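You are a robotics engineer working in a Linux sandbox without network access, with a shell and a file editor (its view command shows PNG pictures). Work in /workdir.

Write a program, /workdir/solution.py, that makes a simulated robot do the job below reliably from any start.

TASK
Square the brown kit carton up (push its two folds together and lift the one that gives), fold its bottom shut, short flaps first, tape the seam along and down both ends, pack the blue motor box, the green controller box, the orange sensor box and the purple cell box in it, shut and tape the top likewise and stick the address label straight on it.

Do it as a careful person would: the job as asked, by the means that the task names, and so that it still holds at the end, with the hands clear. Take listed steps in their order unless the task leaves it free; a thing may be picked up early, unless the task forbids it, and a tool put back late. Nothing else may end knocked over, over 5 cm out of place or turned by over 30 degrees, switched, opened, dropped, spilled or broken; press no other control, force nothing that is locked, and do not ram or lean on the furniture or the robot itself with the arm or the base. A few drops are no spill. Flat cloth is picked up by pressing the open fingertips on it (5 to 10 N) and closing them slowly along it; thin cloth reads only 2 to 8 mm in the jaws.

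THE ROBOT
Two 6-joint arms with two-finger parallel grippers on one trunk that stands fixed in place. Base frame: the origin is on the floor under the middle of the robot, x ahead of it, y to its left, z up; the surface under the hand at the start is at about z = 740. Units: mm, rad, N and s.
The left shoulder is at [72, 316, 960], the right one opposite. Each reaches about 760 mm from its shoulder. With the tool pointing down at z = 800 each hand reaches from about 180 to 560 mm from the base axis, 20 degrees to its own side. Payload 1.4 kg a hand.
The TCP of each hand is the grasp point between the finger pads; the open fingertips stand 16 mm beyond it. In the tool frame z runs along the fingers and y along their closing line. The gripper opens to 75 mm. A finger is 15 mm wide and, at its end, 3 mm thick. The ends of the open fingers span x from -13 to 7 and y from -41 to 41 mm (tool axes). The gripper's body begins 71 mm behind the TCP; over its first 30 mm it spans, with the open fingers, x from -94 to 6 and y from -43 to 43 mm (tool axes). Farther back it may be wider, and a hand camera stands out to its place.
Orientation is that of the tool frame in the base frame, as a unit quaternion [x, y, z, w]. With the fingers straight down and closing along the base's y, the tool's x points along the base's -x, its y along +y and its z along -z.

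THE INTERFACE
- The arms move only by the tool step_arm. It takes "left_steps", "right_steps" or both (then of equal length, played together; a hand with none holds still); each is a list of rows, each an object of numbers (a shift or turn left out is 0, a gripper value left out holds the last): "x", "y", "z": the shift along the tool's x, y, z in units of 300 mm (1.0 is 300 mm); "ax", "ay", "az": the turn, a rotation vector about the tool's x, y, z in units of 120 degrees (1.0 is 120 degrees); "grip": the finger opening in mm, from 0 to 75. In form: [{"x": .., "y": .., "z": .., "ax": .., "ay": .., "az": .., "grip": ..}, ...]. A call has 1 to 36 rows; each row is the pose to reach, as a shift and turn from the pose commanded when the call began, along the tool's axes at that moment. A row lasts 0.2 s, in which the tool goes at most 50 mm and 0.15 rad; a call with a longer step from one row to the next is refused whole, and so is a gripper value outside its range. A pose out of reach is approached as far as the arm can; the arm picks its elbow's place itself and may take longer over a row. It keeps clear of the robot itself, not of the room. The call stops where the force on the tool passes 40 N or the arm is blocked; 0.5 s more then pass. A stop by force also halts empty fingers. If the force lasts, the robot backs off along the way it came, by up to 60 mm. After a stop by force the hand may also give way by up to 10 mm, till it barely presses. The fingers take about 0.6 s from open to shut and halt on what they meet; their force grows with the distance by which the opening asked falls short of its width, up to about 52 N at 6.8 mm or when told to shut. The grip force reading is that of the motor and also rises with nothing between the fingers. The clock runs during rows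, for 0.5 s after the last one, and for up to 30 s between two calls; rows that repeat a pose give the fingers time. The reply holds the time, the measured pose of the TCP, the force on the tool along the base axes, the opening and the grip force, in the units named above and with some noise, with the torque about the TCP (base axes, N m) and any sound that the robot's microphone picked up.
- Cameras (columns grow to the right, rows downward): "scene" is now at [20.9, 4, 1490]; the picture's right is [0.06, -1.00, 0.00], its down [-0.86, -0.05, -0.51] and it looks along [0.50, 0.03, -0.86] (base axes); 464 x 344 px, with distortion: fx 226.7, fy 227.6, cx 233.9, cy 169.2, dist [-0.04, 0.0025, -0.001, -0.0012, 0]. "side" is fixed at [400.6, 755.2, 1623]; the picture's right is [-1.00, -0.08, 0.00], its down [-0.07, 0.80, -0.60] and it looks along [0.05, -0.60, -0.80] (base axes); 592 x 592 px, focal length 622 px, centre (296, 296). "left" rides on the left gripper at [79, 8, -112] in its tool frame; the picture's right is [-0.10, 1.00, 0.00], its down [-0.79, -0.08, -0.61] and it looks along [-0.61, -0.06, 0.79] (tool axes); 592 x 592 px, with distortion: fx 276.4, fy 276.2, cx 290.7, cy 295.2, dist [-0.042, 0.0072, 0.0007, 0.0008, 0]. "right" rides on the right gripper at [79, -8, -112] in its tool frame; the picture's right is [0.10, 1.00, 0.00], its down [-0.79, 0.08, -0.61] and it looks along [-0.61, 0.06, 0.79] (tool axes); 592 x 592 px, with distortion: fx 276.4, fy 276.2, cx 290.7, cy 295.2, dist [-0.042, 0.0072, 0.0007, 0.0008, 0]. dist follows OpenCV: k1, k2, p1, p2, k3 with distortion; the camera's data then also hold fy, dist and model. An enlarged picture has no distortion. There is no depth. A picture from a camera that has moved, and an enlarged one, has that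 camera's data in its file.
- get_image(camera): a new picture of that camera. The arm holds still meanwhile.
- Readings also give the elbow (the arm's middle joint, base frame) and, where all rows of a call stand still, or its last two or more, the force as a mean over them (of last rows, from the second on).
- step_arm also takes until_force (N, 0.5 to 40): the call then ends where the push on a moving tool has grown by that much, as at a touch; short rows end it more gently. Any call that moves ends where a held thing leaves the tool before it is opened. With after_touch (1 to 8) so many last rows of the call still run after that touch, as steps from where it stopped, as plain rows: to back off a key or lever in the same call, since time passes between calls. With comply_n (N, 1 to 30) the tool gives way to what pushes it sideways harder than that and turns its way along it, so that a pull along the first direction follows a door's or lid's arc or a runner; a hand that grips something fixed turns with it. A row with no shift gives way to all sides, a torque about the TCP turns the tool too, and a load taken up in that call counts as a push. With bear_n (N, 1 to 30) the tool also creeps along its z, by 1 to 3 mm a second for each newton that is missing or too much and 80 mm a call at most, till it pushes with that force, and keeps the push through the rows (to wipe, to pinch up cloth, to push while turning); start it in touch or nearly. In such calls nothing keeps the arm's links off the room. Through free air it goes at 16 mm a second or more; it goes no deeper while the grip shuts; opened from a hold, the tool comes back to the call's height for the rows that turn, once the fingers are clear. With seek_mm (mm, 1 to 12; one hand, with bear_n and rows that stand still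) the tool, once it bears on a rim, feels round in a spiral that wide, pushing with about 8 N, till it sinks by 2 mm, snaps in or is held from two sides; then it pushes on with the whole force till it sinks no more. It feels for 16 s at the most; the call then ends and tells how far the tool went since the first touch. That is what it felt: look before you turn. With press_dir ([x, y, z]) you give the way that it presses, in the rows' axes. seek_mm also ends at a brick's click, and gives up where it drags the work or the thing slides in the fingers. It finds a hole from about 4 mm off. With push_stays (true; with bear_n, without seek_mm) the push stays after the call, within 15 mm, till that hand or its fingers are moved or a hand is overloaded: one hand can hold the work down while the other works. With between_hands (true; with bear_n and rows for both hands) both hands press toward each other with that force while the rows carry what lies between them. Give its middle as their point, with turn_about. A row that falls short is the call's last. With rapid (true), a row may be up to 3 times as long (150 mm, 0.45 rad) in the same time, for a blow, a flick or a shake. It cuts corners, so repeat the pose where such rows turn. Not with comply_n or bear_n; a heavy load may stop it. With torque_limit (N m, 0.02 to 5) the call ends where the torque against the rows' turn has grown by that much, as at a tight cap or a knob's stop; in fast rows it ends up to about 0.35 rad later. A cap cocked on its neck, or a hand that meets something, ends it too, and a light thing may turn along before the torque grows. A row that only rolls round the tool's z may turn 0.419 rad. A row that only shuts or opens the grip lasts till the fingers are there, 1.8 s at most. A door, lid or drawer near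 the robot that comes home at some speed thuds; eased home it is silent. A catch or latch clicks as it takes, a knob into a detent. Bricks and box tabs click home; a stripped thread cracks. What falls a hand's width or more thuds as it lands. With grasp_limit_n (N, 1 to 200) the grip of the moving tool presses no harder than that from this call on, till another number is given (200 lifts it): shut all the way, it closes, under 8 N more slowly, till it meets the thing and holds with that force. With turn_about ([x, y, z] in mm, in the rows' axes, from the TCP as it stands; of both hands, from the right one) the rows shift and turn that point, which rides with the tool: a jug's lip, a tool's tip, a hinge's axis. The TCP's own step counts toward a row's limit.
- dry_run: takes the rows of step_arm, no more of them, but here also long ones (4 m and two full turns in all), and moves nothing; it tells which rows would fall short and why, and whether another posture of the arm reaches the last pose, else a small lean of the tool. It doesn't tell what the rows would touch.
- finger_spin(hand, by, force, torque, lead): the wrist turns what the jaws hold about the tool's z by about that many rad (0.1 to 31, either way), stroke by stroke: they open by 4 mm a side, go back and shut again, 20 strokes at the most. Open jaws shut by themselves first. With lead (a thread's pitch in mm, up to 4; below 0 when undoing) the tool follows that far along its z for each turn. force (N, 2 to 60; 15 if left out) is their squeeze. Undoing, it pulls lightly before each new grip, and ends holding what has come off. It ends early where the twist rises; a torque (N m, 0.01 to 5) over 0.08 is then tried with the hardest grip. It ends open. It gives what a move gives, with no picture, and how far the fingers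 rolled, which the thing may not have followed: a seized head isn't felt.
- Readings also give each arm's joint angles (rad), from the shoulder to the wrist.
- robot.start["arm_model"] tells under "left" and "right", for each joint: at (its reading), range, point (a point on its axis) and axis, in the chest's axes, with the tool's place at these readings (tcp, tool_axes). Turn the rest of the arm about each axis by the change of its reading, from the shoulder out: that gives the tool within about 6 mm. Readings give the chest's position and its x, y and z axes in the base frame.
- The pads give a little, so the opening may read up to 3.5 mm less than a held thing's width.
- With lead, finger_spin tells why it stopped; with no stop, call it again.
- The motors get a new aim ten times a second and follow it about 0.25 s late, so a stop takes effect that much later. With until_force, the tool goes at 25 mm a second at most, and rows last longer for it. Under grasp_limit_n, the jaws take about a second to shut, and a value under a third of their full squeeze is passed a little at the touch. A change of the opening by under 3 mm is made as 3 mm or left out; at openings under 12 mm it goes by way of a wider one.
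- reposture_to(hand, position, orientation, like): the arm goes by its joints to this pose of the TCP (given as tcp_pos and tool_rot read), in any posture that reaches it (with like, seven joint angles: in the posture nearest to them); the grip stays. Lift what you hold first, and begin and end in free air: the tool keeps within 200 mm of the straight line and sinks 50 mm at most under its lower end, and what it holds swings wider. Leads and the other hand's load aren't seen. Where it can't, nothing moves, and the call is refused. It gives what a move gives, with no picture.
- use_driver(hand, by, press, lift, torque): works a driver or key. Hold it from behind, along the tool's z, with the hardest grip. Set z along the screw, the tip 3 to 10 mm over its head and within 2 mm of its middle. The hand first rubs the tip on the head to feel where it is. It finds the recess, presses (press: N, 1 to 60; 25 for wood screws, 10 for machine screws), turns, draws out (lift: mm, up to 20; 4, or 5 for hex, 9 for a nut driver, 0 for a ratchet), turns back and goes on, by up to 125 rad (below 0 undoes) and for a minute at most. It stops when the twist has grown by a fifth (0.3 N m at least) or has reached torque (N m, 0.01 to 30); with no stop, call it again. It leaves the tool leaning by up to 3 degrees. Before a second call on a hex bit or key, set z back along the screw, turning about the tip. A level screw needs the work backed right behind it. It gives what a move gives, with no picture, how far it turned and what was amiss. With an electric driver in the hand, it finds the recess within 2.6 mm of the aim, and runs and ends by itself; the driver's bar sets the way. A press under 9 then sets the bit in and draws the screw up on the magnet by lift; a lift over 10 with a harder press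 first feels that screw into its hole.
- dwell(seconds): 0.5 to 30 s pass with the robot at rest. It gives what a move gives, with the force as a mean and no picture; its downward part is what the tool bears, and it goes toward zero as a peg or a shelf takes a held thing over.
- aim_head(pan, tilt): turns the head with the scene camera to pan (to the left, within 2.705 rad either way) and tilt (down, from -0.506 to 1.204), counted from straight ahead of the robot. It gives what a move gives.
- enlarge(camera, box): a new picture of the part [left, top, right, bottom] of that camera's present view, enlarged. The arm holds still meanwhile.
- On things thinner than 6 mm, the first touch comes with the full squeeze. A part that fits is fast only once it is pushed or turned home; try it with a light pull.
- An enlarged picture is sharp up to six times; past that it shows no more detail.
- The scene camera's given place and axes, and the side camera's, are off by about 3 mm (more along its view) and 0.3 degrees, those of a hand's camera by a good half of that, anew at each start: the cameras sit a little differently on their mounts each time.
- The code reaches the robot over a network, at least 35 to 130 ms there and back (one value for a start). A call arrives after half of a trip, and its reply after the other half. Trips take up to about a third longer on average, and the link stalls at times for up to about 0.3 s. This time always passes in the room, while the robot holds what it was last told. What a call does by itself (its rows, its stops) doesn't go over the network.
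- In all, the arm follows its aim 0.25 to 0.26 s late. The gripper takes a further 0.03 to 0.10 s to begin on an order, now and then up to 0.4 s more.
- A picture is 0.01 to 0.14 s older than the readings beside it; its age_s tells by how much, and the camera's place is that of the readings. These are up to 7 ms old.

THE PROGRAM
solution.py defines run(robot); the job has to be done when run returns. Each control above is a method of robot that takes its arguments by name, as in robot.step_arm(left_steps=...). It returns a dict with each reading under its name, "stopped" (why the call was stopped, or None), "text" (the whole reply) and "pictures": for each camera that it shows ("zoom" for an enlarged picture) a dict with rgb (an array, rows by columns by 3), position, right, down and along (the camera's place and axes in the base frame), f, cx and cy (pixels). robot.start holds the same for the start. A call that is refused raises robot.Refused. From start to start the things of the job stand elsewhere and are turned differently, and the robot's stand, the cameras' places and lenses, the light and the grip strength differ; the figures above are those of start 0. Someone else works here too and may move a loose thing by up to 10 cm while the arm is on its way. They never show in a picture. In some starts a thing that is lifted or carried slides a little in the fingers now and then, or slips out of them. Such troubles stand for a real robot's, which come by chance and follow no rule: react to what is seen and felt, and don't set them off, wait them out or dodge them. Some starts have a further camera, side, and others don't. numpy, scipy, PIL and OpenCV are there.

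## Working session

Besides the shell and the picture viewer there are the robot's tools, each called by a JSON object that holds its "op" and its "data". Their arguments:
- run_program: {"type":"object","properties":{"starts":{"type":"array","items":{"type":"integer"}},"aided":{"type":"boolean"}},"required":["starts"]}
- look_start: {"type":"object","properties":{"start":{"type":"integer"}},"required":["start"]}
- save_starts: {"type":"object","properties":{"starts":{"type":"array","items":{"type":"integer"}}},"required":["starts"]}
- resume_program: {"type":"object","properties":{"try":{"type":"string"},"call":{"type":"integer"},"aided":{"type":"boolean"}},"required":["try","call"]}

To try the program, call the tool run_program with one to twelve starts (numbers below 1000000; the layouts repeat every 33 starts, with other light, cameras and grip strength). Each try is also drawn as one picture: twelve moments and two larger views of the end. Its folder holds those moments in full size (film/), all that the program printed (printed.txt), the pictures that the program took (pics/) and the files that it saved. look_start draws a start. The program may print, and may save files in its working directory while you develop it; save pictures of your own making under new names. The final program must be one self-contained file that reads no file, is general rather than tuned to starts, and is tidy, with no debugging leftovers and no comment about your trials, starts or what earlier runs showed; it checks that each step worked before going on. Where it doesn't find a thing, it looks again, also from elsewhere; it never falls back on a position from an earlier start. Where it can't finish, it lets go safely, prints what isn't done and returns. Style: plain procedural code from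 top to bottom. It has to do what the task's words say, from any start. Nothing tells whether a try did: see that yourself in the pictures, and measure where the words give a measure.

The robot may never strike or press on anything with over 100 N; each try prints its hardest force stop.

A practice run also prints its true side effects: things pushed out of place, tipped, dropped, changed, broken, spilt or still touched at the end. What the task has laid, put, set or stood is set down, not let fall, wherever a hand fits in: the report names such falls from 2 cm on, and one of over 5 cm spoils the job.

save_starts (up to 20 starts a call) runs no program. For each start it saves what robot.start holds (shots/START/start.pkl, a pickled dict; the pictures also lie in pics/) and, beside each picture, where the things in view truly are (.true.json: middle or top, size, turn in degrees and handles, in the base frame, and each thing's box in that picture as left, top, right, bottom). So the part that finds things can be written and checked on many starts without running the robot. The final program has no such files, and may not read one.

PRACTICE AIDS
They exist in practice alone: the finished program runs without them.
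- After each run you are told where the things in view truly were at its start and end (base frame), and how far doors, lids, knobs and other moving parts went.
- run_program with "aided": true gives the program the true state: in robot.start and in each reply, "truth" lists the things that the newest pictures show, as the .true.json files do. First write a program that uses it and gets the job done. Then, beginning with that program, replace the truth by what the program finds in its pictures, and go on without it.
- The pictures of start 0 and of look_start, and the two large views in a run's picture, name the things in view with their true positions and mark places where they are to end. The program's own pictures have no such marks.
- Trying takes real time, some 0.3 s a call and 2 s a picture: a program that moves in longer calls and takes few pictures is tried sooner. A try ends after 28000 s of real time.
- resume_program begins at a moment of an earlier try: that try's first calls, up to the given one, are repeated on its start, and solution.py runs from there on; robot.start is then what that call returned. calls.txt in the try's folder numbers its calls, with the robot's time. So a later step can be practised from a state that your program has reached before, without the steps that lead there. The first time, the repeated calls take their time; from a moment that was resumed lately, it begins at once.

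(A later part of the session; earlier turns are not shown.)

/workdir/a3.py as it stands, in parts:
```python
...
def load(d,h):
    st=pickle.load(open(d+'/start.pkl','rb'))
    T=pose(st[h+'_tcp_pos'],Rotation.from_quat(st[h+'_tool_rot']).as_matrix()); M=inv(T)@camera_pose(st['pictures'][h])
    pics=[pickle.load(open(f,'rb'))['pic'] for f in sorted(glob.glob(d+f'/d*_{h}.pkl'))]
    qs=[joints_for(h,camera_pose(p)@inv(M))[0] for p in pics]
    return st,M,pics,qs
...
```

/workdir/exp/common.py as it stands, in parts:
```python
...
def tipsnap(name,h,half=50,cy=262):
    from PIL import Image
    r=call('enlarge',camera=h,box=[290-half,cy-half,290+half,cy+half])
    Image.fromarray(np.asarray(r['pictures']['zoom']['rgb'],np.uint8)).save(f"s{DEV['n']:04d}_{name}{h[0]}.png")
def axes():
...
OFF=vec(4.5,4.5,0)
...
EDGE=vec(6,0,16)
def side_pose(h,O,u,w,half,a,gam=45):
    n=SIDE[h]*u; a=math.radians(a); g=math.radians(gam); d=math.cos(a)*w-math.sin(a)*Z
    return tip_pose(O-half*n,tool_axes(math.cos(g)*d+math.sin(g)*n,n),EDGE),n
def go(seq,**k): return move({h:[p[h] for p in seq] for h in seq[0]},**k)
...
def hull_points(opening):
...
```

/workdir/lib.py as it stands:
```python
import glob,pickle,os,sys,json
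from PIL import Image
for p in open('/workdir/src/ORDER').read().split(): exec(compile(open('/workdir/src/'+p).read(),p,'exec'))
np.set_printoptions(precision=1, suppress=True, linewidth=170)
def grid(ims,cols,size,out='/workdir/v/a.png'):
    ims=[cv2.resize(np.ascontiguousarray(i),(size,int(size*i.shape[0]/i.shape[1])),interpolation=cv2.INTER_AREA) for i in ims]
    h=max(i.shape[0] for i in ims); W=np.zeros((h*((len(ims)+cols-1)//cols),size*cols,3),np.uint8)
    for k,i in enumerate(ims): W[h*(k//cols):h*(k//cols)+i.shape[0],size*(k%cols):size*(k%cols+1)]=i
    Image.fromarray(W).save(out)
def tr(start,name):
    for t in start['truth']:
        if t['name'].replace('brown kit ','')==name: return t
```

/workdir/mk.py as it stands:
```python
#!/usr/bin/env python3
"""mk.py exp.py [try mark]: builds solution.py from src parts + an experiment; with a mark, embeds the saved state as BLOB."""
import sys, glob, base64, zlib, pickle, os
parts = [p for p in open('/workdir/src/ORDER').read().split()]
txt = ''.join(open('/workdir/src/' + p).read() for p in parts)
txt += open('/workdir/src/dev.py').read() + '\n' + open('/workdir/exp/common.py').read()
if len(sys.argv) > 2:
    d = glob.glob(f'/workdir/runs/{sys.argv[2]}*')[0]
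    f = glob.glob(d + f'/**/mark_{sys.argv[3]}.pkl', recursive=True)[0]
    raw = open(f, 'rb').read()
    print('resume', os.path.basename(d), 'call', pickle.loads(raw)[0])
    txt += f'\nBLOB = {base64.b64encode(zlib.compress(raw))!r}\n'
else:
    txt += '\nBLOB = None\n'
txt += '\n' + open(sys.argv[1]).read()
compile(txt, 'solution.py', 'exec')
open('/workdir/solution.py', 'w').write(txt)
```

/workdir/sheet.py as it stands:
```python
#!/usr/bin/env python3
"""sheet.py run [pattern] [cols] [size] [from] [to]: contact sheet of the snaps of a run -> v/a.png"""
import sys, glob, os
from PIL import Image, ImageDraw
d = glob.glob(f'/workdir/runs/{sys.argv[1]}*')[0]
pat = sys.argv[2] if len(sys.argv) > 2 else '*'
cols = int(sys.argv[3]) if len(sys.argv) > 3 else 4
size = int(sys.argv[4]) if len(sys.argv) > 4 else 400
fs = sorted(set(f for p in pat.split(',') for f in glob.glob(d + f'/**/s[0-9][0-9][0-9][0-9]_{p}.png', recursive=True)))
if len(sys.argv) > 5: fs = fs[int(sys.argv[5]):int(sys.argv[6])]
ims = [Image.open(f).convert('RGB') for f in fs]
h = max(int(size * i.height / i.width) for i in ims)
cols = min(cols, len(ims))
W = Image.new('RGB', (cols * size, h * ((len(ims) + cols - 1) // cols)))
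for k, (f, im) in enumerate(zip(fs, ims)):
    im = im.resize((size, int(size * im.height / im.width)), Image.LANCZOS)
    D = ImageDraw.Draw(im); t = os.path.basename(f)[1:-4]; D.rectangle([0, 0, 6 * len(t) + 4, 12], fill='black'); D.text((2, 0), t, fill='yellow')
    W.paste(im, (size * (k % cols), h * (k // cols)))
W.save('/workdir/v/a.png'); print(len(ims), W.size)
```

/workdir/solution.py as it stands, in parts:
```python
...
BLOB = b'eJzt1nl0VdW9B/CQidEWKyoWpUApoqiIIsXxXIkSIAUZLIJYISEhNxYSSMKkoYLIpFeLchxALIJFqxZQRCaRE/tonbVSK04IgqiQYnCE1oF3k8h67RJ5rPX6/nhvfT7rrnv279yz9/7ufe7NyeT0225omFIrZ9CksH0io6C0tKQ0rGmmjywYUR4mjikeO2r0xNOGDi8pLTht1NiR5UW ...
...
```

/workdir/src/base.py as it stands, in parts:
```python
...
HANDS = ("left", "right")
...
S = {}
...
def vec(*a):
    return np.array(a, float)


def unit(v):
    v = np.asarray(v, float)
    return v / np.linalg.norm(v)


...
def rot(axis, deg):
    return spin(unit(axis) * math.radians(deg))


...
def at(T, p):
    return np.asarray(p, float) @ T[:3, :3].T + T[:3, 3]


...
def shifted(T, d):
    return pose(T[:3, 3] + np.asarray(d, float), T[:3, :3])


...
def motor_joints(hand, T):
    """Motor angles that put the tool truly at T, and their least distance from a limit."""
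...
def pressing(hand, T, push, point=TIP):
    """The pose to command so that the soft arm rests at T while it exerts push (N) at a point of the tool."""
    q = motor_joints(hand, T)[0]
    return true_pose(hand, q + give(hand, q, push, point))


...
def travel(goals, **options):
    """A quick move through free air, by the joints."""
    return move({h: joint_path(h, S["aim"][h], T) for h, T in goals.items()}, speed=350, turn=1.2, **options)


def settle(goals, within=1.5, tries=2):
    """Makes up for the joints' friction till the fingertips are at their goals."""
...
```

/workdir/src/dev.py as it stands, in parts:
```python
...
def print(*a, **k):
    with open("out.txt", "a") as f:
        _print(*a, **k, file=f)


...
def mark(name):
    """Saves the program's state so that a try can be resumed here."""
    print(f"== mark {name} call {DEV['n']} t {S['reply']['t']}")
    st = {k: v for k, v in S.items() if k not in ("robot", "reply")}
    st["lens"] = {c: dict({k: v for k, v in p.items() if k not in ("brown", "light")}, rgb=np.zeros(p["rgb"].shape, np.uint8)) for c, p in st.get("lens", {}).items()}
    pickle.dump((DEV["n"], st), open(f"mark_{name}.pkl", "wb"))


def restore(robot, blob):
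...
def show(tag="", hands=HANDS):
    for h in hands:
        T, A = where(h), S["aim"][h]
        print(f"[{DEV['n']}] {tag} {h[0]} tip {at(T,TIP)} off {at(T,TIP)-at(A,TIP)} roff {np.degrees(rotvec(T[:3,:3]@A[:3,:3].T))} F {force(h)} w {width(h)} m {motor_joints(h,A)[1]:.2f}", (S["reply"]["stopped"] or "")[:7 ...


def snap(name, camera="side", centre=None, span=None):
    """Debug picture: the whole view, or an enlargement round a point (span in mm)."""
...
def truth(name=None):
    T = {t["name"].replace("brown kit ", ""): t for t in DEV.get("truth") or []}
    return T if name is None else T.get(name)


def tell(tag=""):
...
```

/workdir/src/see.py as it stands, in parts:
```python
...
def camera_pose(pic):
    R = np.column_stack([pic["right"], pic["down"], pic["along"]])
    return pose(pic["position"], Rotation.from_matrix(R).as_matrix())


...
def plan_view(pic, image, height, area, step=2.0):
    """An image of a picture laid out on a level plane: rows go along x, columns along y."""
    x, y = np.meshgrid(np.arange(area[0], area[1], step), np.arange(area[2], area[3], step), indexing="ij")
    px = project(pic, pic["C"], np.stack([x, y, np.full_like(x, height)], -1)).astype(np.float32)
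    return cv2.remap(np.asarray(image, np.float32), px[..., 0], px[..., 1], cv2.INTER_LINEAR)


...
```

View /workdir/v/a.png

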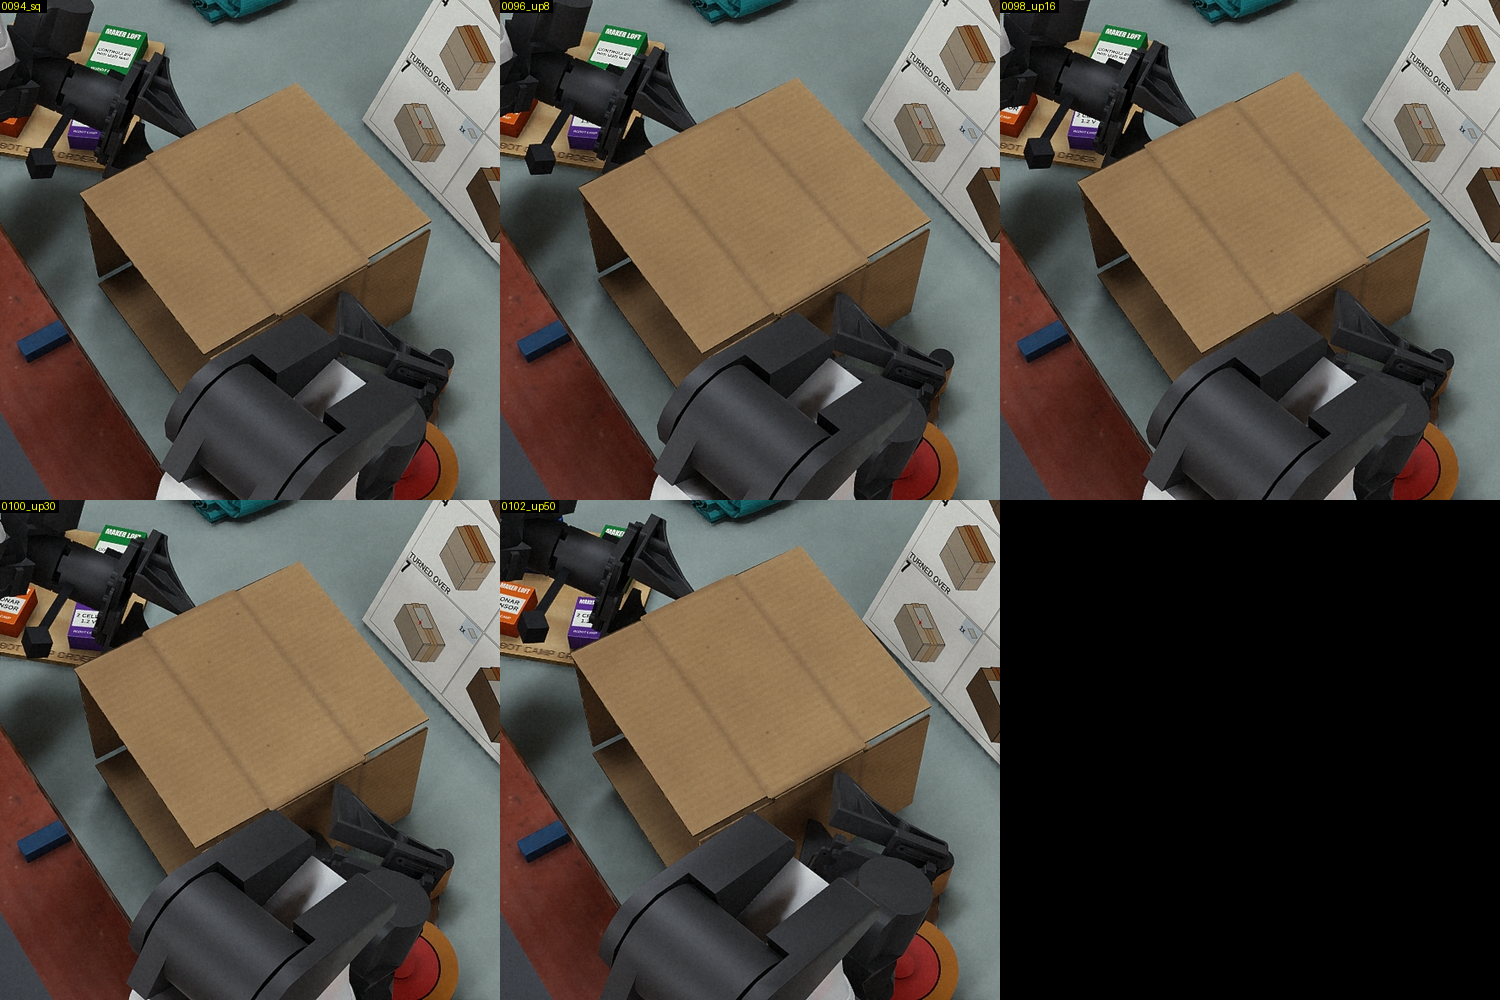

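```bash
cd /workdir; cat > a12.py <<'E'
exec(open('lib.py').read()); exec(open('exp/common.py').read())
S['error']={h:np.zeros(12) for h in HANDS}; S['load']={}
H=hull_points(50)
for gam in (40,50):
  for c in (0,70):
    for z in (835,880,930):
      print('gam',gam,'y',c,'z',z)
      for a in (-10,0,10,45,90,100):
        row=[]
        for x in range(340,561,40):
            m=[];lo=[]
            for h in HANDS:
                T,n=side_pose(h,vec(x,c,z),-Y,X,113.5,a,gam)
                m.append(min(motor_joints(h,T)[1],motor_joints(h,pressing(h,T,8*n,EDGE))[1]))
            row.append(f'{min(m):5.2f}')
        print(f'   a{a:4d}',*row,' low',round(at(T,H)[:,2].min()-z))
E
python3 a12.py
```

```text
gam 40 y 0 z 835
   a -10 -1.23 -1.00 -0.80 -0.62 -0.46 -0.31  low -62
   a   0 -1.06 -0.81 -0.60 -0.41 -0.25 -0.10  low -52
   a  10 -0.83 -0.55 -0.34 -0.16 -0.01  0.14  low -55
   a  45  0.18  0.34  0.39  0.40  0.41  0.42  low -51
   a  90  0.34  0.36  0.38  0.39  0.40  0.36  low -20
   a 100  0.35  0.37  0.38  0.39  0.40  0.16  low -29
gam 40 y 0 z 880
   a -10 -1.17 -0.92 -0.71 -0.53 -0.37 -0.23  low -62
   a   0 -0.94 -0.67 -0.46 -0.29 -0.14  0.00  low -52
   a  10 -0.60 -0.34 -0.15 -0.00  0.13  0.26  low -55
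   a  45  0.21  0.37  0.39  0.40  0.41  0.42  low -51
   a  90  0.34  0.36  0.38  0.39  0.40  0.31  low -20
   a 100  0.35  0.37  0.38  0.39  0.35  0.11  low -29
gam 40 y 0 z 930
   a -10 -0.98 -0.71 -0.52 -0.37 -0.23 -0.10  low -62
   a   0 -0.61 -0.38 -0.22 -0.09  0.03  0.15  low -52
   a  10 -0.11  0.02  0.12  0.22  0.32  0.42  low -55
   a  45  0.30  0.38  0.39  0.40  0.41  0.42  low -51
   a  90  0.34  0.36  0.38  0.39  0.40  0.23  low -20
   a 100  0.35  0.37  0.38  0.33  0.19 -0.07  low -29
gam 40 y 70 z 835
   a -10 -1.29 -1.05 -0.85 -0.66 -0.49 -0.34  low -62
   a   0 -1.05 -0.80 -0.59 -0.41 -0.25 -0.10  low -52
   a  10 -0.72 -0.47 -0.29 -0.13  0.02  0.15  low -55
   a  45  0.15  0.19  0.22  0.25  0.27  0.29  low -51
   a  90  0.05  0.10  0.14  0.17  0.20  0.22  low -20
   a 100  0.06  0.11  0.15  0.18  0.20  0.10  low -29
gam 40 y 70 z 880
   a -10 -1.24 -0.97 -0.75 -0.57 -0.41 -0.26  low -62
   a   0 -0.93 -0.66 -0.45 -0.28 -0.13  0.00  low -52
   a  10 -0.48 -0.28 -0.12  0.02  0.15  0.27  low -55
   a  45  0.15  0.19  0.22  0.25  0.27  0.29  low -51
   a  90  0.05  0.10  0.14  0.17  0.20  0.22  low -20
   a 100  0.06  0.11  0.15  0.18  0.18 -0.05  low -29
gam 40 y 70 z 930
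   a -10 -1.05 -0.78 -0.58 -0.41 -0.27 -0.14  low -62
   a   0 -0.60 -0.37 -0.21 -0.08  0.04  0.15  low -52
   a  10 -0.07  0.04  0.14  0.23  0.33  0.43  low -55
   a  45  0.15  0.19  0.22  0.25  0.27  0.29  low -51
   a  90  0.05  0.10  0.14  0.17  0.20  0.13  low -20
   a 100  0.06  0.11  0.15  0.15  0.01 -0.34  low -29
gam 50 y 0 z 835
   a -10 -1.08 -0.86 -0.68 -0.51 -0.35 -0.20  low -60
   a   0 -0.89 -0.66 -0.47 -0.30 -0.15 -0.00  low -52
   a  10 -0.65 -0.42 -0.23 -0.06  0.08  0.22  low -58
   a  45  0.26  0.43  0.44  0.44  0.45  0.45  low -65
   a  90  0.41  0.42  0.42  0.43  0.44  0.38  low -40
   a 100  0.41  0.42  0.43  0.43  0.44  0.20  low -49
gam 50 y 0 z 880
   a -10 -0.99 -0.76 -0.57 -0.41 -0.26 -0.12  low -60
   a   0 -0.75 -0.52 -0.34 -0.18 -0.04  0.09  low -52
   a  10 -0.44 -0.23 -0.06  0.08  0.21  0.33  low -58
   a  45  0.27  0.43  0.44  0.44  0.45  0.45  low -65
   a  90  0.41  0.42  0.42  0.43  0.44  0.34  low -40
   a 100  0.41  0.42  0.43  0.43  0.43  0.17  low -49
gam 50 y 0 z 930
   a -10 -0.77 -0.56 -0.40 -0.26 -0.13 -0.01  low -60
   a   0 -0.44 -0.27 -0.13 -0.00  0.11  0.23  low -52
   a  10 -0.06  0.07  0.17  0.28  0.38  0.48  low -58
   a  45  0.33  0.43  0.44  0.44  0.45  0.45  low -65
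   a  90  0.41  0.42  0.42  0.43  0.44  0.28  low -40
   a 100  0.41  0.42  0.43  0.41  0.28  0.08  low -49
gam 50 y 70 z 835
   a -10 -1.15 -0.93 -0.73 -0.55 -0.39 -0.24  low -60
   a   0 -0.85 -0.63 -0.45 -0.28 -0.13  0.01  low -52
   a  10 -0.60 -0.39 -0.22 -0.06  0.08  0.22  low -58
   a  45  0.18  0.22  0.24  0.27  0.29  0.30  low -65
   a  90  0.05  0.10  0.14  0.17  0.20  0.22  low -40
   a 100  0.05  0.10  0.14  0.17  0.20  0.10  low -49
gam 50 y 70 z 880
   a -10 -1.07 -0.83 -0.63 -0.46 -0.31 -0.16  low -60
   a   0 -0.70 -0.49 -0.32 -0.16 -0.03  0.11  low -52
   a  10 -0.40 -0.22 -0.06  0.07  0.20  0.33  low -58
   a  45  0.18  0.22  0.24  0.27  0.29  0.30  low -65
   a  90  0.05  0.10  0.14  0.17  0.20  0.22  low -40
   a 100  0.05  0.10  0.14  0.17  0.19 -0.02  low -49
gam 50 y 70 z 930
   a -10 -0.87 -0.64 -0.47 -0.32 -0.18 -0.05  low -60
   a   0 -0.41 -0.24 -0.11  0.01  0.12  0.24  low -52
   a  10 -0.07  0.05  0.16  0.26  0.36  0.44  low -58
   a  45  0.18  0.22  0.24  0.27  0.29  0.30  low -65
   a  90  0.05  0.10  0.14  0.17  0.20  0.14  low -40
   a 100  0.05  0.10  0.14  0.16  0.04 -0.22  low -49
```

```bash
cd /workdir; ls shots | tr '\n' ' '; cat > a13.py <<'E'
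exec(open('lib.py').read())
ims=[]
for k in range(33):
    f=glob.glob(f'shots/{k}/start.pkl')
    if not f: continue
    st=pickle.load(open(f[0],'rb')); p=dict(st['pictures']['scene']); p['C']=camera_pose(p)
    v=plan_view(p,p['rgb'],740,(150,850,-550,550),2.5)[::-1,::-1].astype(np.uint8).copy()
    for x in (300,500,650): cv2.line(v,(0,int((850-x)/2.5)),(440,int((850-x)/2.5)),(255,255,0),1)
    for y in (-200,0,200): cv2.line(v,(int((550-y)/2.5),0),(int((550-y)/2.5),280),(0,255,255),1)
    cv2.putText(v,str(k),(3,20),0,0.7,(255,0,255),2); ims.append(v)
grid(ims,5,400)
E
python3 a13.py
```

```text
0 1 10 11 12 13 14 15 16 17 18 19 2 20 21 22 23 24 25 26 27 28 29 3 30 31 32 4 5 6 7 8 9 
```

View /workdir/v/a.png

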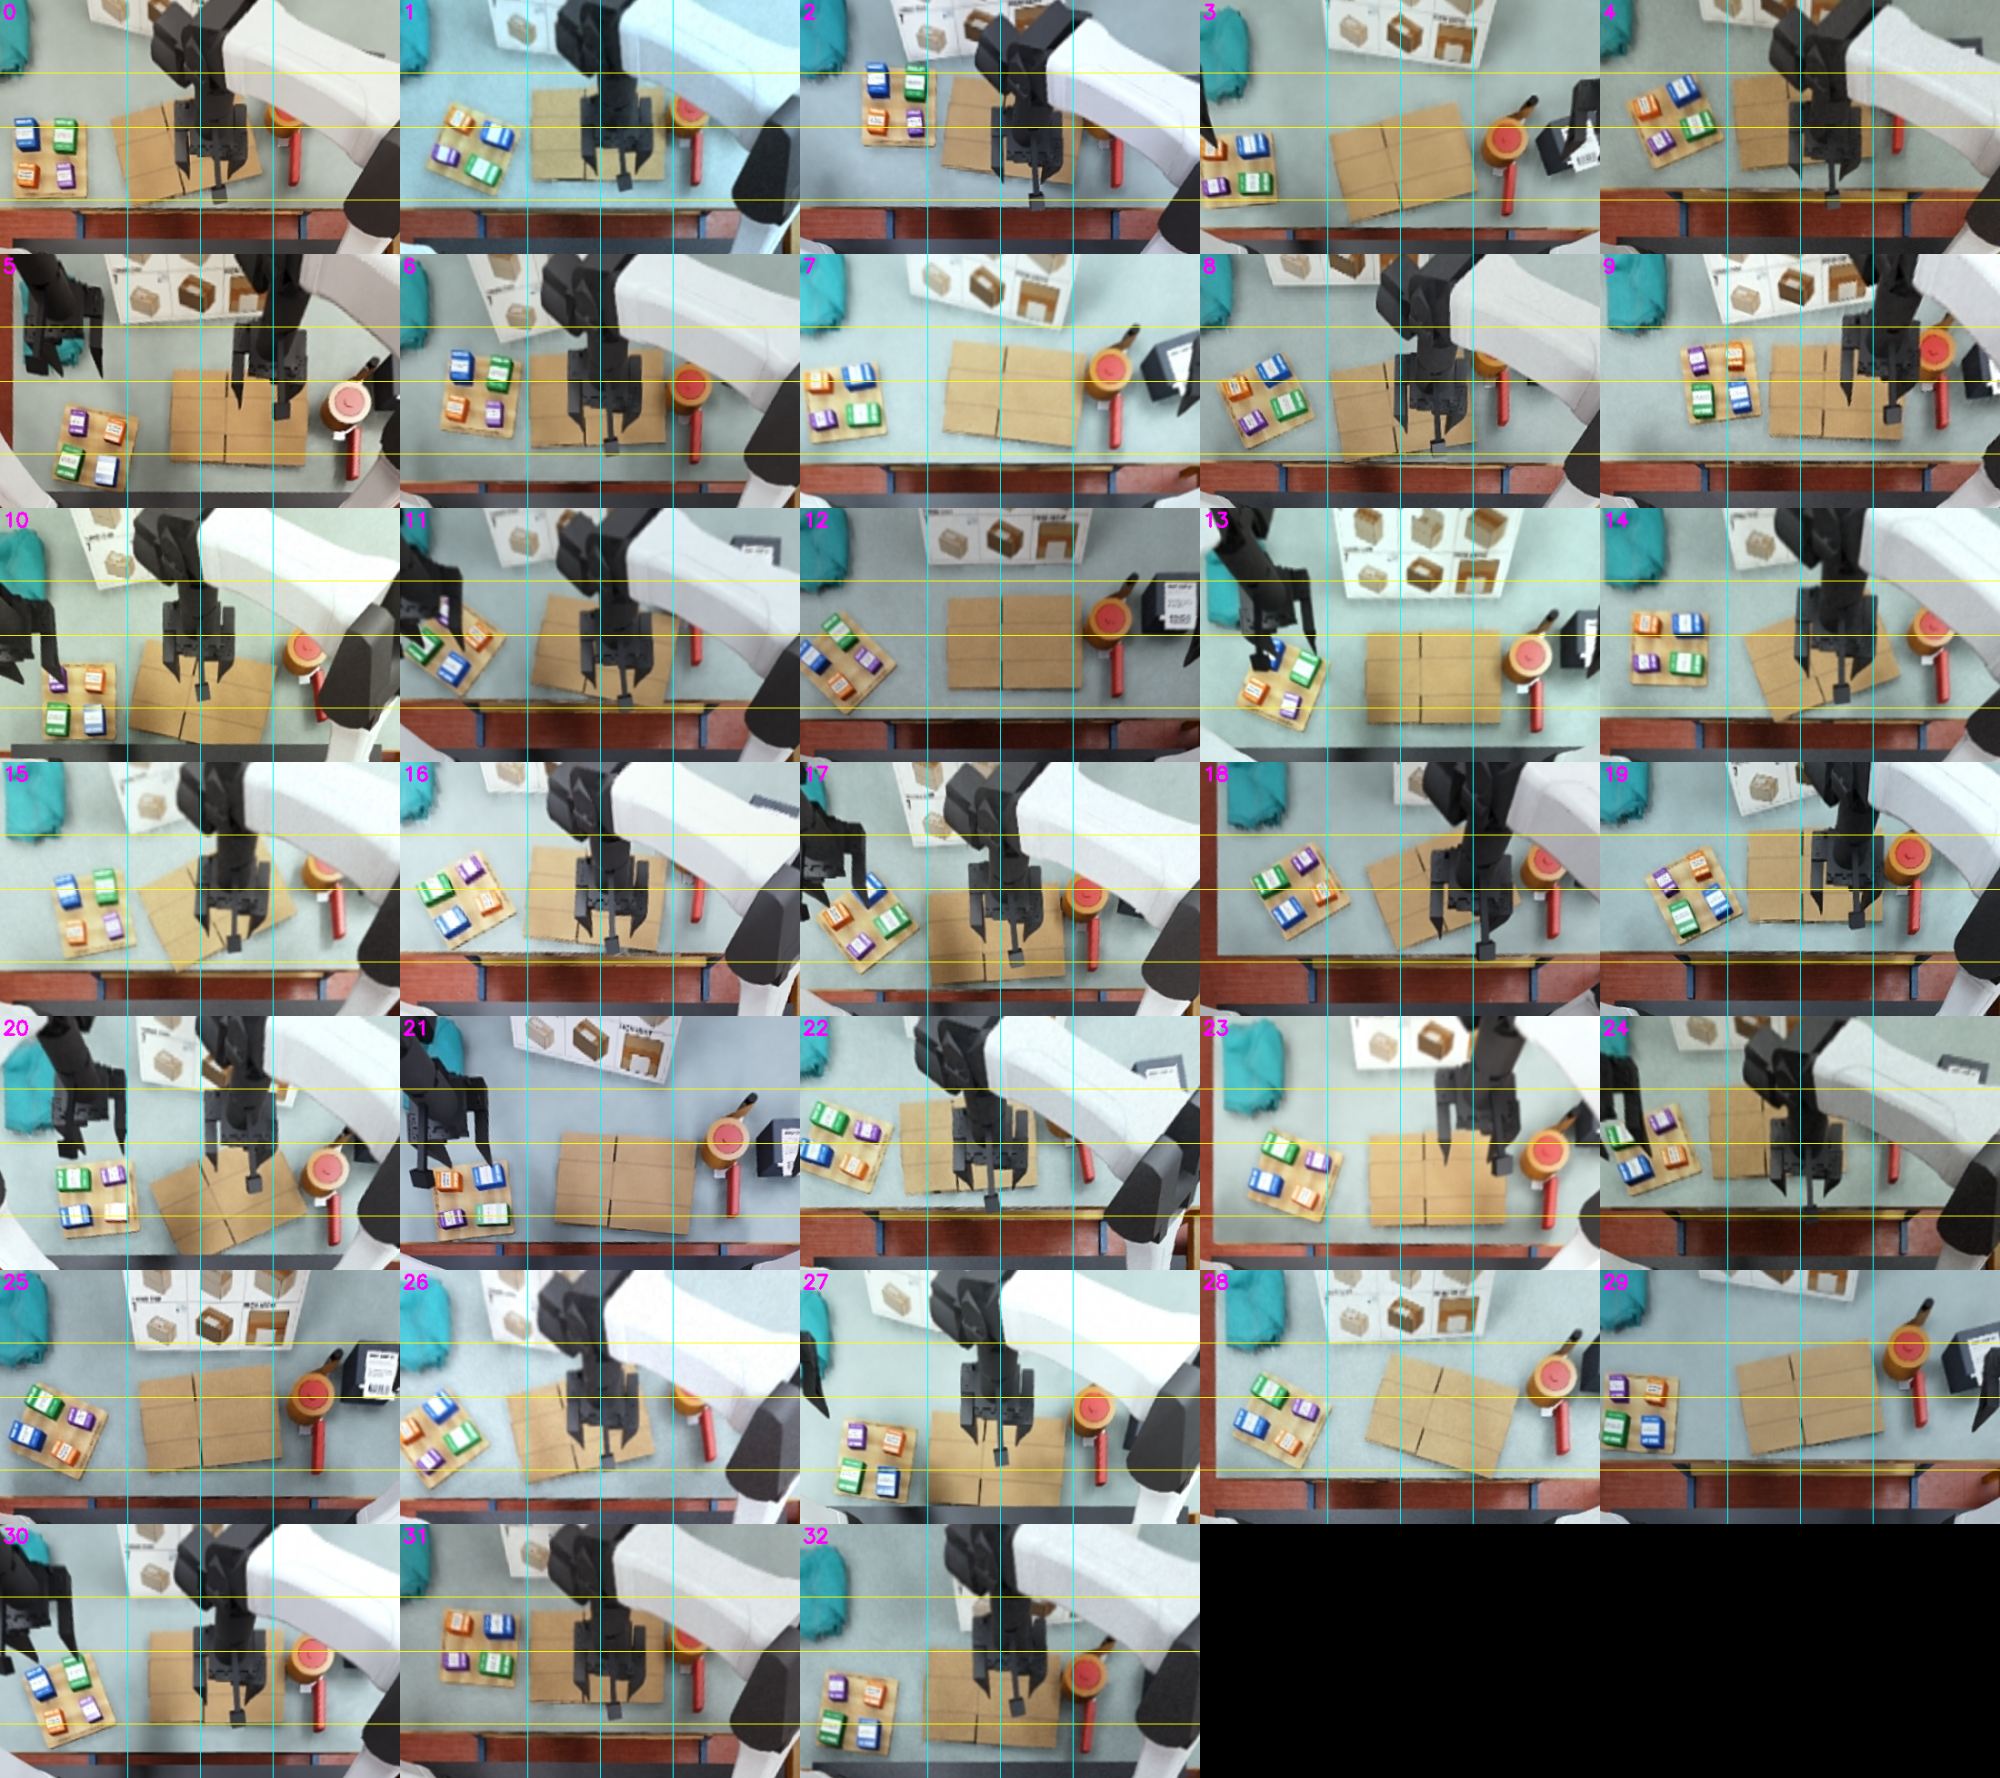

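```bash
cd /workdir; cat >> exp/common.py <<'E'
def quarter2(O,u,half,O2,u2,top,dz=42,dw=0,f=8,opening=40,gam=45,gam2=45,pics=True,A0=None):
    def raw(h,t,a0,lift=True,out=0):
        c=O+(O2-O)*t; uu=unit(u+(u2-u)*t); ww=np.cross(Z,uu)
        if lift: c[2]=top
        return side_pose(h,c+rot(-uu,90*t)@(dz*Z+dw*ww),uu,ww,half+out,a0+90*t,gam+(gam2-gam)*t)
    def margin(h,a0): return min(motor_joints(h,pressing(h,T,f*n,EDGE))[1] for T,n in [raw(h,t,a0,l) for t in (0,1) for l in (0,1)]+[raw(h,0.5,a0)])
    A0=A0 or {h:max(range(10,45,2),key=lambda a:margin(h,a)) for h in HANDS}; print(A0,{h:round(margin(h,A0[h]),2) for h in HANDS})
    def P(t,lift=False,out=0,f=0,up=0,da=0):
        r={}
        for h in HANDS:
            T,n=raw(h,t,A0[h]+da,lift,out); r[h]=shifted(pressing(h,T,f*n+0.7*lift*Z,EDGE),up*Z)
        return r
    def look(n):
        if pics: snap(n); tell()
    travel(P(0,out=50,up=60,da=8),grips={h:opening for h in HANDS})
    go([P(0,out=35),P(0,out=12)],speed=120); settle(P(0,out=12)); show('beside')
    go([P(0),P(0,f=f)],speed=70); show('squeezed'); look('sq')
    go([P(0,True,f=f)],speed=80); show('lifted'); look('li')
    go([P(t,True,f=f) for t in np.linspace(0,1,7)[1:]],speed=120); show('turned'); look('tu')
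    go([P(1,f=f)],speed=60); show('down'); look('do')
    go([P(1),P(1,out=20,da=-5),P(1,out=50,up=60,da=-25)],speed=100); snap('fr'); tell(); print(truth('carton'))
E
cat > exp/q2.py <<'E'
def run(robot):
    restore(robot,BLOB)
    O=vec(453,58,740+78)+OFF+10*Y*0
    quarter2(O,-Y,113.5,vec(430,40,867.5),-Y,900,gam2=32)
    mark('stand')
E
./mk.py exp/q2.py 030 lying
```

```text
resume 030_start45 call 88
```

{"op": "resume_program", "data": {"try": "030_start45", "call": 88, "aided": true}}

```text
start 45: the program ran to its end; ended at 123 s after 13 calls; force stops 0; side effects: none; picture: runs/032_start45/film.png
truly, at the start (base frame, mm): brown kit carton middle [479.0, 34.0, 742.0], turned -90.0 degrees; blue motor box middle [431.0, 501.0, 762.0], turned -42.0 degrees; brown kit carton inside top [435.0, 34.0, 818.0], turned -90.0 degrees; green controller box middle [499.0, 429.0, 759.0], turned -49.0 degrees; orange sensor box middle [354.0, 425.0, 760.0], turned -51.0 degrees; purple cell box middle [424.0, 353.0, 759.0], turned -40.0 degrees; address label middle [529.0, -450.0, 815.0], turned -90.0 degrees; red tape gun middle [476.0, -295.0, 769.0], turned 0.0 degrees; label feeder middle [555.0, -450.0, 777.0], turned -90.0 degrees; brown kit carton right bottom flap middle [394.0, -151.0, 744.0], turned to -0.0 degrees (shut 90.0, open 0.0); order board middle [425.0, 425.0, 744.0], turned -45.0 degrees; brown kit carton back bottom flap middle [390.0, -116.0, 751.0], turned to 0.0 degrees (shut 90.0, open 0.0); brown kit carton right wall middle [479.0, -151.0, 744.0], turned to 2.0 degrees (shut 90.0, open 0.0); brown kit carton back wall middle [479.0, -116.0, 751.0], turned to 178.0 degrees (shut 90.0, open 0.0); brown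 kit carton back top flap middle [568.0, -116.0, 751.0], turned to 0.0 degrees (shut 90.0, open 0.0)
truly, at the end (base frame, mm): brown kit carton middle [413.0, 56.0, 742.0], turned -91.0 degrees; blue motor box middle [431.0, 501.0, 762.0], turned -42.0 degrees; green controller box middle [499.0, 429.0, 759.0], turned -49.0 degrees; orange sensor box middle [354.0, 425.0, 760.0], turned -51.0 degrees; purple cell box middle [424.0, 353.0, 759.0], turned -40.0 degrees; address label middle [529.0, -450.0, 815.0], turned -90.0 degrees; brown kit carton left top flap middle [500.0, 162.0, 819.0], turned to 1.2 degrees (shut 90.0, open 0.0); brown kit carton left wall middle [415.0, 165.0, 819.0], turned to 87.4 degrees (shut 90.0, open 0.0); brown kit carton right top flap middle [496.0, -61.0, 818.0], turned to -0.4 degrees (shut 90.0, open 0.0); brown kit carton right wall middle [411.0, -59.0, 819.0], turned to 87.4 degrees (shut 90.0, open 0.0); brown kit carton back top flap middle [502.0, 48.0, 894.0], turned to 1.6 degrees (shut 90.0, open 0.0); brown kit carton back wall middle [413.0, 49.0, 895.0], turned to 92.6 degrees (shut 90.0, open 0.0); brown kit carton left bottom flap middle [330.0, 166.0, 819.0], turned to -0.0 degrees (shut 90.0, open 0.0); brown kit carton right bottom flap middle [326.0, -58.0, 818.0], turned to -0.0 degrees (shut 90.0, open 0.0); red tape gun middle [423.0, -271.0, 769.0], turned 60.0 degrees; brown kit carton back bottom flap middle [324.0, 51.0, 895.0], turned to 0.2 degrees (shut 90.0, open 0.0)
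truly, parts that move: brown kit carton right bottom flap turns from 90 (shut) to 0 (open) degrees: -0 at the start, -0 to -0 on the way, -0 at the end; brown kit carton back bottom flap turns from 90 (shut) to 0 (open) degrees: 0 at the start, 0 to 0.2 on the way, 0.2 at the end; brown kit carton right wall turns from 90 (shut) to 0 (open) degrees: 2 at the start, 2 to 90.1 on the way, 87.4 at the end; brown kit carton back wall turns from 90 (shut) to 0 (open) degrees: 178 at the start, 89.9 to 178 on the way, 92.6 at the end; brown kit carton back top flap turns from 90 (shut) to 0 (open) degrees: 0 at the start, 0 to 9.2 on the way, 1.6 at the end; brown kit carton left wall turns from 90 (shut) to 0 (open) degrees: 78.9 at the start, 78.9 to 90.1 on the way, 87.4 at the end; brown kit carton right top flap turns from 90 (shut) to 0 (open) degrees: 1 at the start, -0.4 to 1 on the way, -0.4 at the end; brown kit carton left top flap turns from 90 (shut) to 0 (open) degrees: 1.2 at the start, 1.2 to 1.2 on the way, 1.2 at the end
```

```bash
cd /workdir; cat runs/032*/out.txt | cut -c1-200; ./sheet.py 032 '*' 3 500
```

```text
{'left': 16, 'right': 16} {'left': np.float64(0.11), 'right': np.float64(0.13)}
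[91] beside l tip [462.7 193.8 857.5] off [0.1 1.5 1.7] roff [ 0.  -0.2 -0.2] F [-0.1  0.4 -0.1] w 40.0 m 0.12 
[91] beside r tip [463.3 -69.  857.7] off [ 0.1 -2.  -1.2] roff [-0.1  0.2 -0.3] F [-0.8 -0.6  0.5] w 40.0 m 0.14 
[92] squeezed l tip [461.8 179.3 858.3] off [17.2 20.1 -2.3] roff [ 1.3 -0.6  5.5] F [-1.3  5.6  0.1] w 40.0 m 0.11 
[92] squeezed r tip [461.4 -55.3 860. ] off [ 18.1 -23.5  -6.1] roff [-1.2  0.5 -6.1] F [ 1.1 -7.1 -1.8] w 40.0 m 0.13 
[93]  carton ([452.0, 59.0, 742.0], -90.0, 0) bw=89.9 ltf=1.2 lw=90.1 rtf=1.0 rw=90.1
[94] lifted l tip [460.1 178.6 939.3] off [14.4 19.6 -7. ] roff [1.6 0.6 5.8] F [-0.6  7.8 -0.1] w 40.0 m 0.49 
[94] lifted r tip [461.8 -55.4 941.9] off [ 18.4 -24.  -11.5] roff [-1.7  1.7 -6.4] F [ 0.9 -6.7 -3.2] w 40.0 m 0.40 
[95]  carton ([452.0, 59.0, 824.0], -90.0, 0) bw=90.2 ltf=1.2 lw=89.8 rtf=1.0 rw=89.8
[96] turned l tip [469.1 130.1 914.5] off [0.5 0.6 2.1] roff [-0.5 -0.5  0.2] F [-6.4 -0.5 -1.3] w 40.0 m 0.16 
[96] turned r tip [465.8 -46.8 915.9] off [-1.   0.8  1.8] roff [-0.3 -0.1 -0. ] F [-4.9  0.4  0. ] w 40.0 m 0.13 
[97]  carton ([413.0, 56.0, 742.0], -91.0, 0) bw=92.7 ltf=1.2 lw=87.3 rtf=1.0 rw=87.3
[98] down l tip [478.3 127.  899.9] off [ 9.9 -3.6 23.1] roff [-2.3 -3.   0.3] F [0.4 0.9 4.1] w 40.0 m 0.27 
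[98] down r tip [474.1 -46.6 901.6] off [ 7.   2.  23.3] roff [ 2.7 -2.5 -0.3] F [-4.3 -2.3  4.8] w 39.8 m 0.24 
[99]  carton ([413.0, 56.0, 744.0], -91.0, 3) btf=9.2 bw=93.6 ltf=1.2 lw=86.4 rtf=1.0 rw=86.4
[101]  carton ([413.0, 56.0, 742.0], -91.0, 0) btf=1.6 bw=92.5 ltf=1.2 lw=87.5 rw=87.5
{'name': 'brown kit carton', 'centre': [413.0, 56.0, 742.0], 'size': [220.0, 101.0, 4.0], 'yaw': -91.0, 'tilt': 0, 'foot_top_z': [740.0, 743.0]}
== mark stand call 101 t 122.9
5 (1500, 1000)
```

View /workdir/v/a.png

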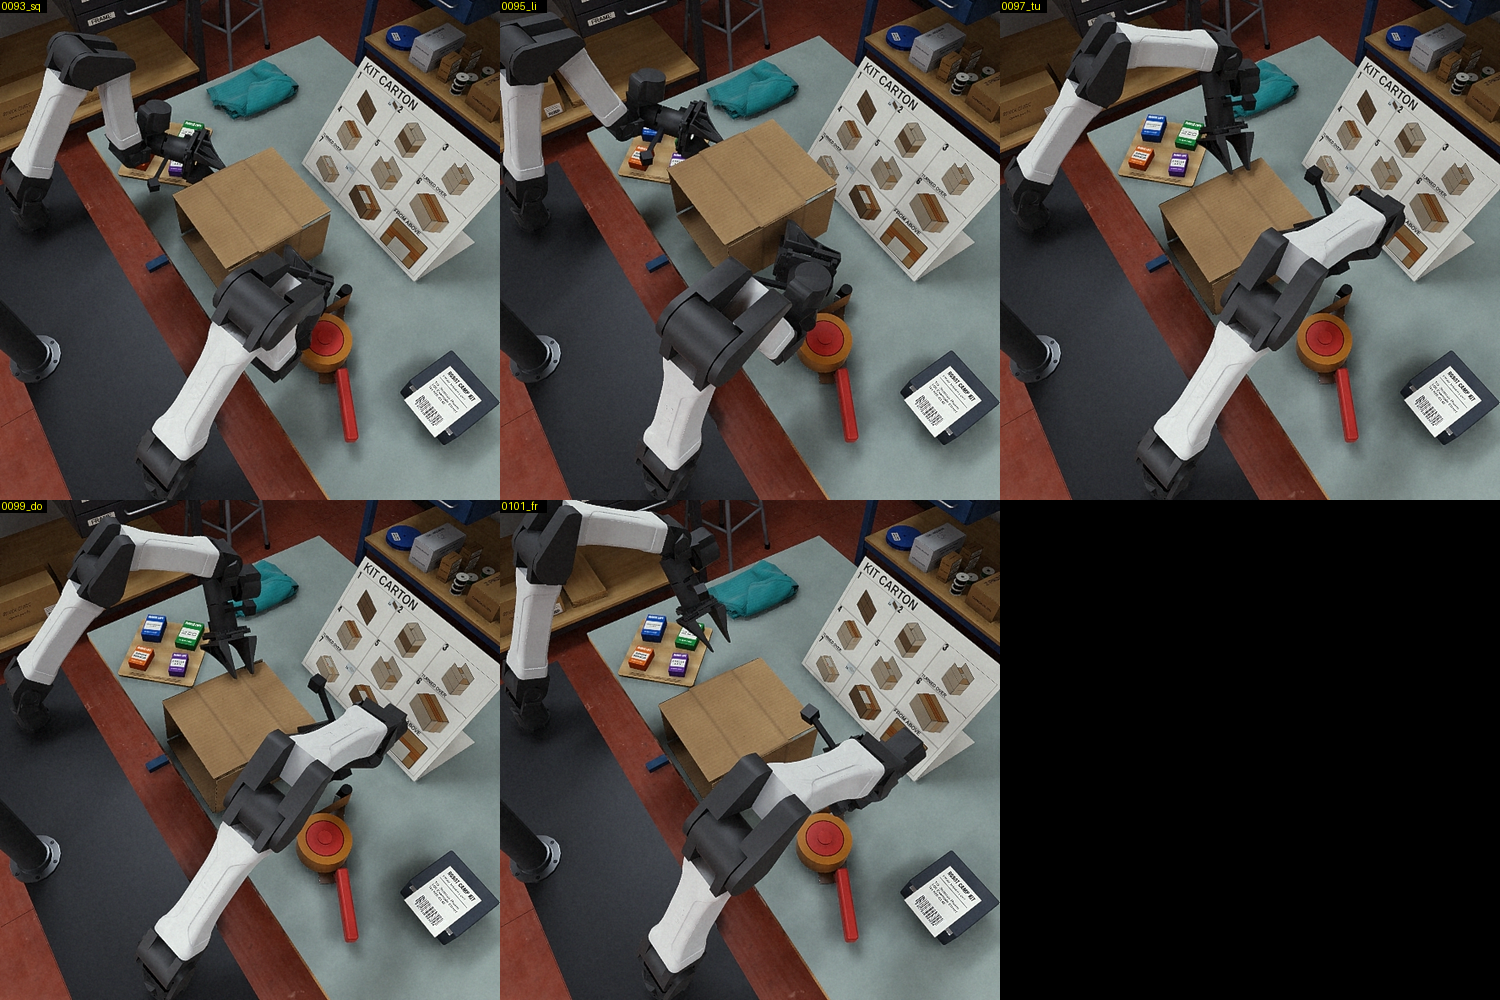

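```bash
cd /workdir; cat > exp/q3.py <<'E'
def run(robot):
    restore(robot,BLOB)
    O=vec(453,58,740+78)+OFF; u=-Y; w=X; half=113.5
    def P(up,f,out=0,lift=0,gam=30):
        r={}
        for h in HANDS:
            T,n=side_pose(h,O+(35+up)*Z,u,w,half+out,80,gam); r[h]=pressing(h,T,f*n+lift*Z,EDGE)
        return r
    travel(P(70,0,40),grips={h:40 for h in HANDS})
    go([P(0,0,30),P(0,0,12)],speed=120); settle(P(0,0,12))
    go([P(0,0),P(0,8)],speed=70); show('squeezed')
    go([P(20,8,0,0.7)],speed=50); show('up'); snap('up',centre=O,span=500); tell()
    go([P(0,8,0,0),P(0,0),P(0,0,30),P(70,0,40)],speed=80); snap('dn',centre=O,span=500); tell()
    t=truth('carton'); u=rot(Z,t['yaw'])@X; O=vec(*t['centre'][:2],818.5)+OFF
    quarter2(O,u,113.5,vec(430,40,867.5),-Y,900,gam=52,gam2=52,dz=40,opening=50)
    mark('stand')
E
./mk.py exp/q3.py 030 lying
```

```text
resume 030_start45 call 88
```

{"op": "resume_program", "data": {"try": "030_start45", "call": 88, "aided": true}}

```text
start 45: the program ran to its end; ended at 137 s after 23 calls; force stops 0; side effects: none; picture: runs/033_start45/film.png
truly, at the start (base frame, mm): brown kit carton middle [479.0, 34.0, 742.0], turned -90.0 degrees; blue motor box middle [431.0, 501.0, 762.0], turned -42.0 degrees; brown kit carton inside top [435.0, 34.0, 818.0], turned -90.0 degrees; green controller box middle [499.0, 429.0, 759.0], turned -49.0 degrees; orange sensor box middle [354.0, 425.0, 760.0], turned -51.0 degrees; purple cell box middle [424.0, 353.0, 759.0], turned -40.0 degrees; address label middle [529.0, -450.0, 815.0], turned -90.0 degrees; red tape gun middle [476.0, -295.0, 769.0], turned 0.0 degrees; label feeder middle [555.0, -450.0, 777.0], turned -90.0 degrees; brown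 kit carton right bottom flap middle [394.0, -151.0, 744.0], turned to -0.0 degrees (shut 90.0, open 0.0); order board middle [425.0, 425.0, 744.0], turned -45.0 degrees; brown kit carton back bottom flap middle [390.0, -116.0, 751.0], turned to 0.0 degrees (shut 90.0, open 0.0); brown kit carton right wall middle [479.0, -151.0, 744.0], turned to 2.0 degrees (shut 90.0, open 0.0); brown kit carton back wall middle [479.0, -116.0, 751.0], turned to 178.0 degrees (shut 90.0, open 0.0); brown kit carton back top flap middle [568.0, -116.0, 751.0], turned to 0.0 degrees (shut 90.0, open 0.0)
truly, at the end (base frame, mm): brown kit carton middle [447.0, 231.0, 747.0], turned -71.0 degrees; blue motor box middle [431.0, 501.0, 762.0], turned -42.0 degrees; brown kit carton inside top [406.0, 213.0, 824.0], turned -71.0 degrees; green controller box middle [499.0, 429.0, 759.0], turned -49.0 degrees; orange sensor box middle [354.0, 425.0, 760.0], turned -51.0 degrees; purple cell box middle [420.0, 368.0, 759.0], turned -59.0 degrees; address label middle [529.0, -450.0, 815.0], turned -90.0 degrees; brown kit carton back wall middle [479.0, 139.0, 865.0], turned to 127.7 degrees (shut 90.0, open 0.0); brown kit carton back top flap middle [563.0, 168.0, 865.0], turned to 0.0 degrees (shut 90.0, open 0.0); brown kit carton left wall middle [427.0, 290.0, 813.0], turned to 52.3 degrees (shut 90.0, open 0.0); brown kit carton back bottom flap middle [395.0, 110.0, 865.0], turned to 0.0 degrees (shut 90.0, open 0.0); brown kit carton left top flap middle [507.0, 318.0, 812.0], turned to 1.0 degrees (shut 90.0, open 0.0); brown kit carton left bottom flap middle [346.0, 262.0, 813.0], turned to 0.0 degrees (shut 90.0, open 0.0); brown kit carton right wall middle [500.0, 80.0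, 800.0], turned to 52.3 degrees (shut 90.0, open 0.0); red tape gun middle [423.0, -271.0, 769.0], turned 60.0 degrees; brown kit carton right top flap middle [580.0, 109.0, 800.0], turned to 1.0 degrees (shut 90.0, open 0.0)
truly, parts that move: brown kit carton right bottom flap turns from 90 (shut) to 0 (open) degrees: -0 at the start, -0 to -0 on the way, -0 at the end; brown kit carton back bottom flap turns from 90 (shut) to 0 (open) degrees: 0 at the start, 0 to 0 on the way, 0 at the end; brown kit carton right wall turns from 90 (shut) to 0 (open) degrees: 2 at the start, 2 to 81.9 on the way, 52.3 at the end; brown kit carton back wall turns from 90 (shut) to 0 (open) degrees: 178 at the start, 98.1 to 178 on the way, 127.7 at the end; brown kit carton back top flap turns from 90 (shut) to 0 (open) degrees: 0 at the start, 0 to 0 on the way, 0 at the end; brown kit carton left wall turns from 90 (shut) to 0 (open) degrees: 78.9 at the start, 36.5 to 81.9 on the way, 52.3 at the end; brown kit carton right top flap turns from 90 (shut) to 0 (open) degrees: 1 at the start, 1 to 1 on the way, 1 at the end; brown kit carton left top flap turns from 90 (shut) to 0 (open) degrees: 1.2 at the start, 1 to 1.2 on the way, 1 at the end
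```

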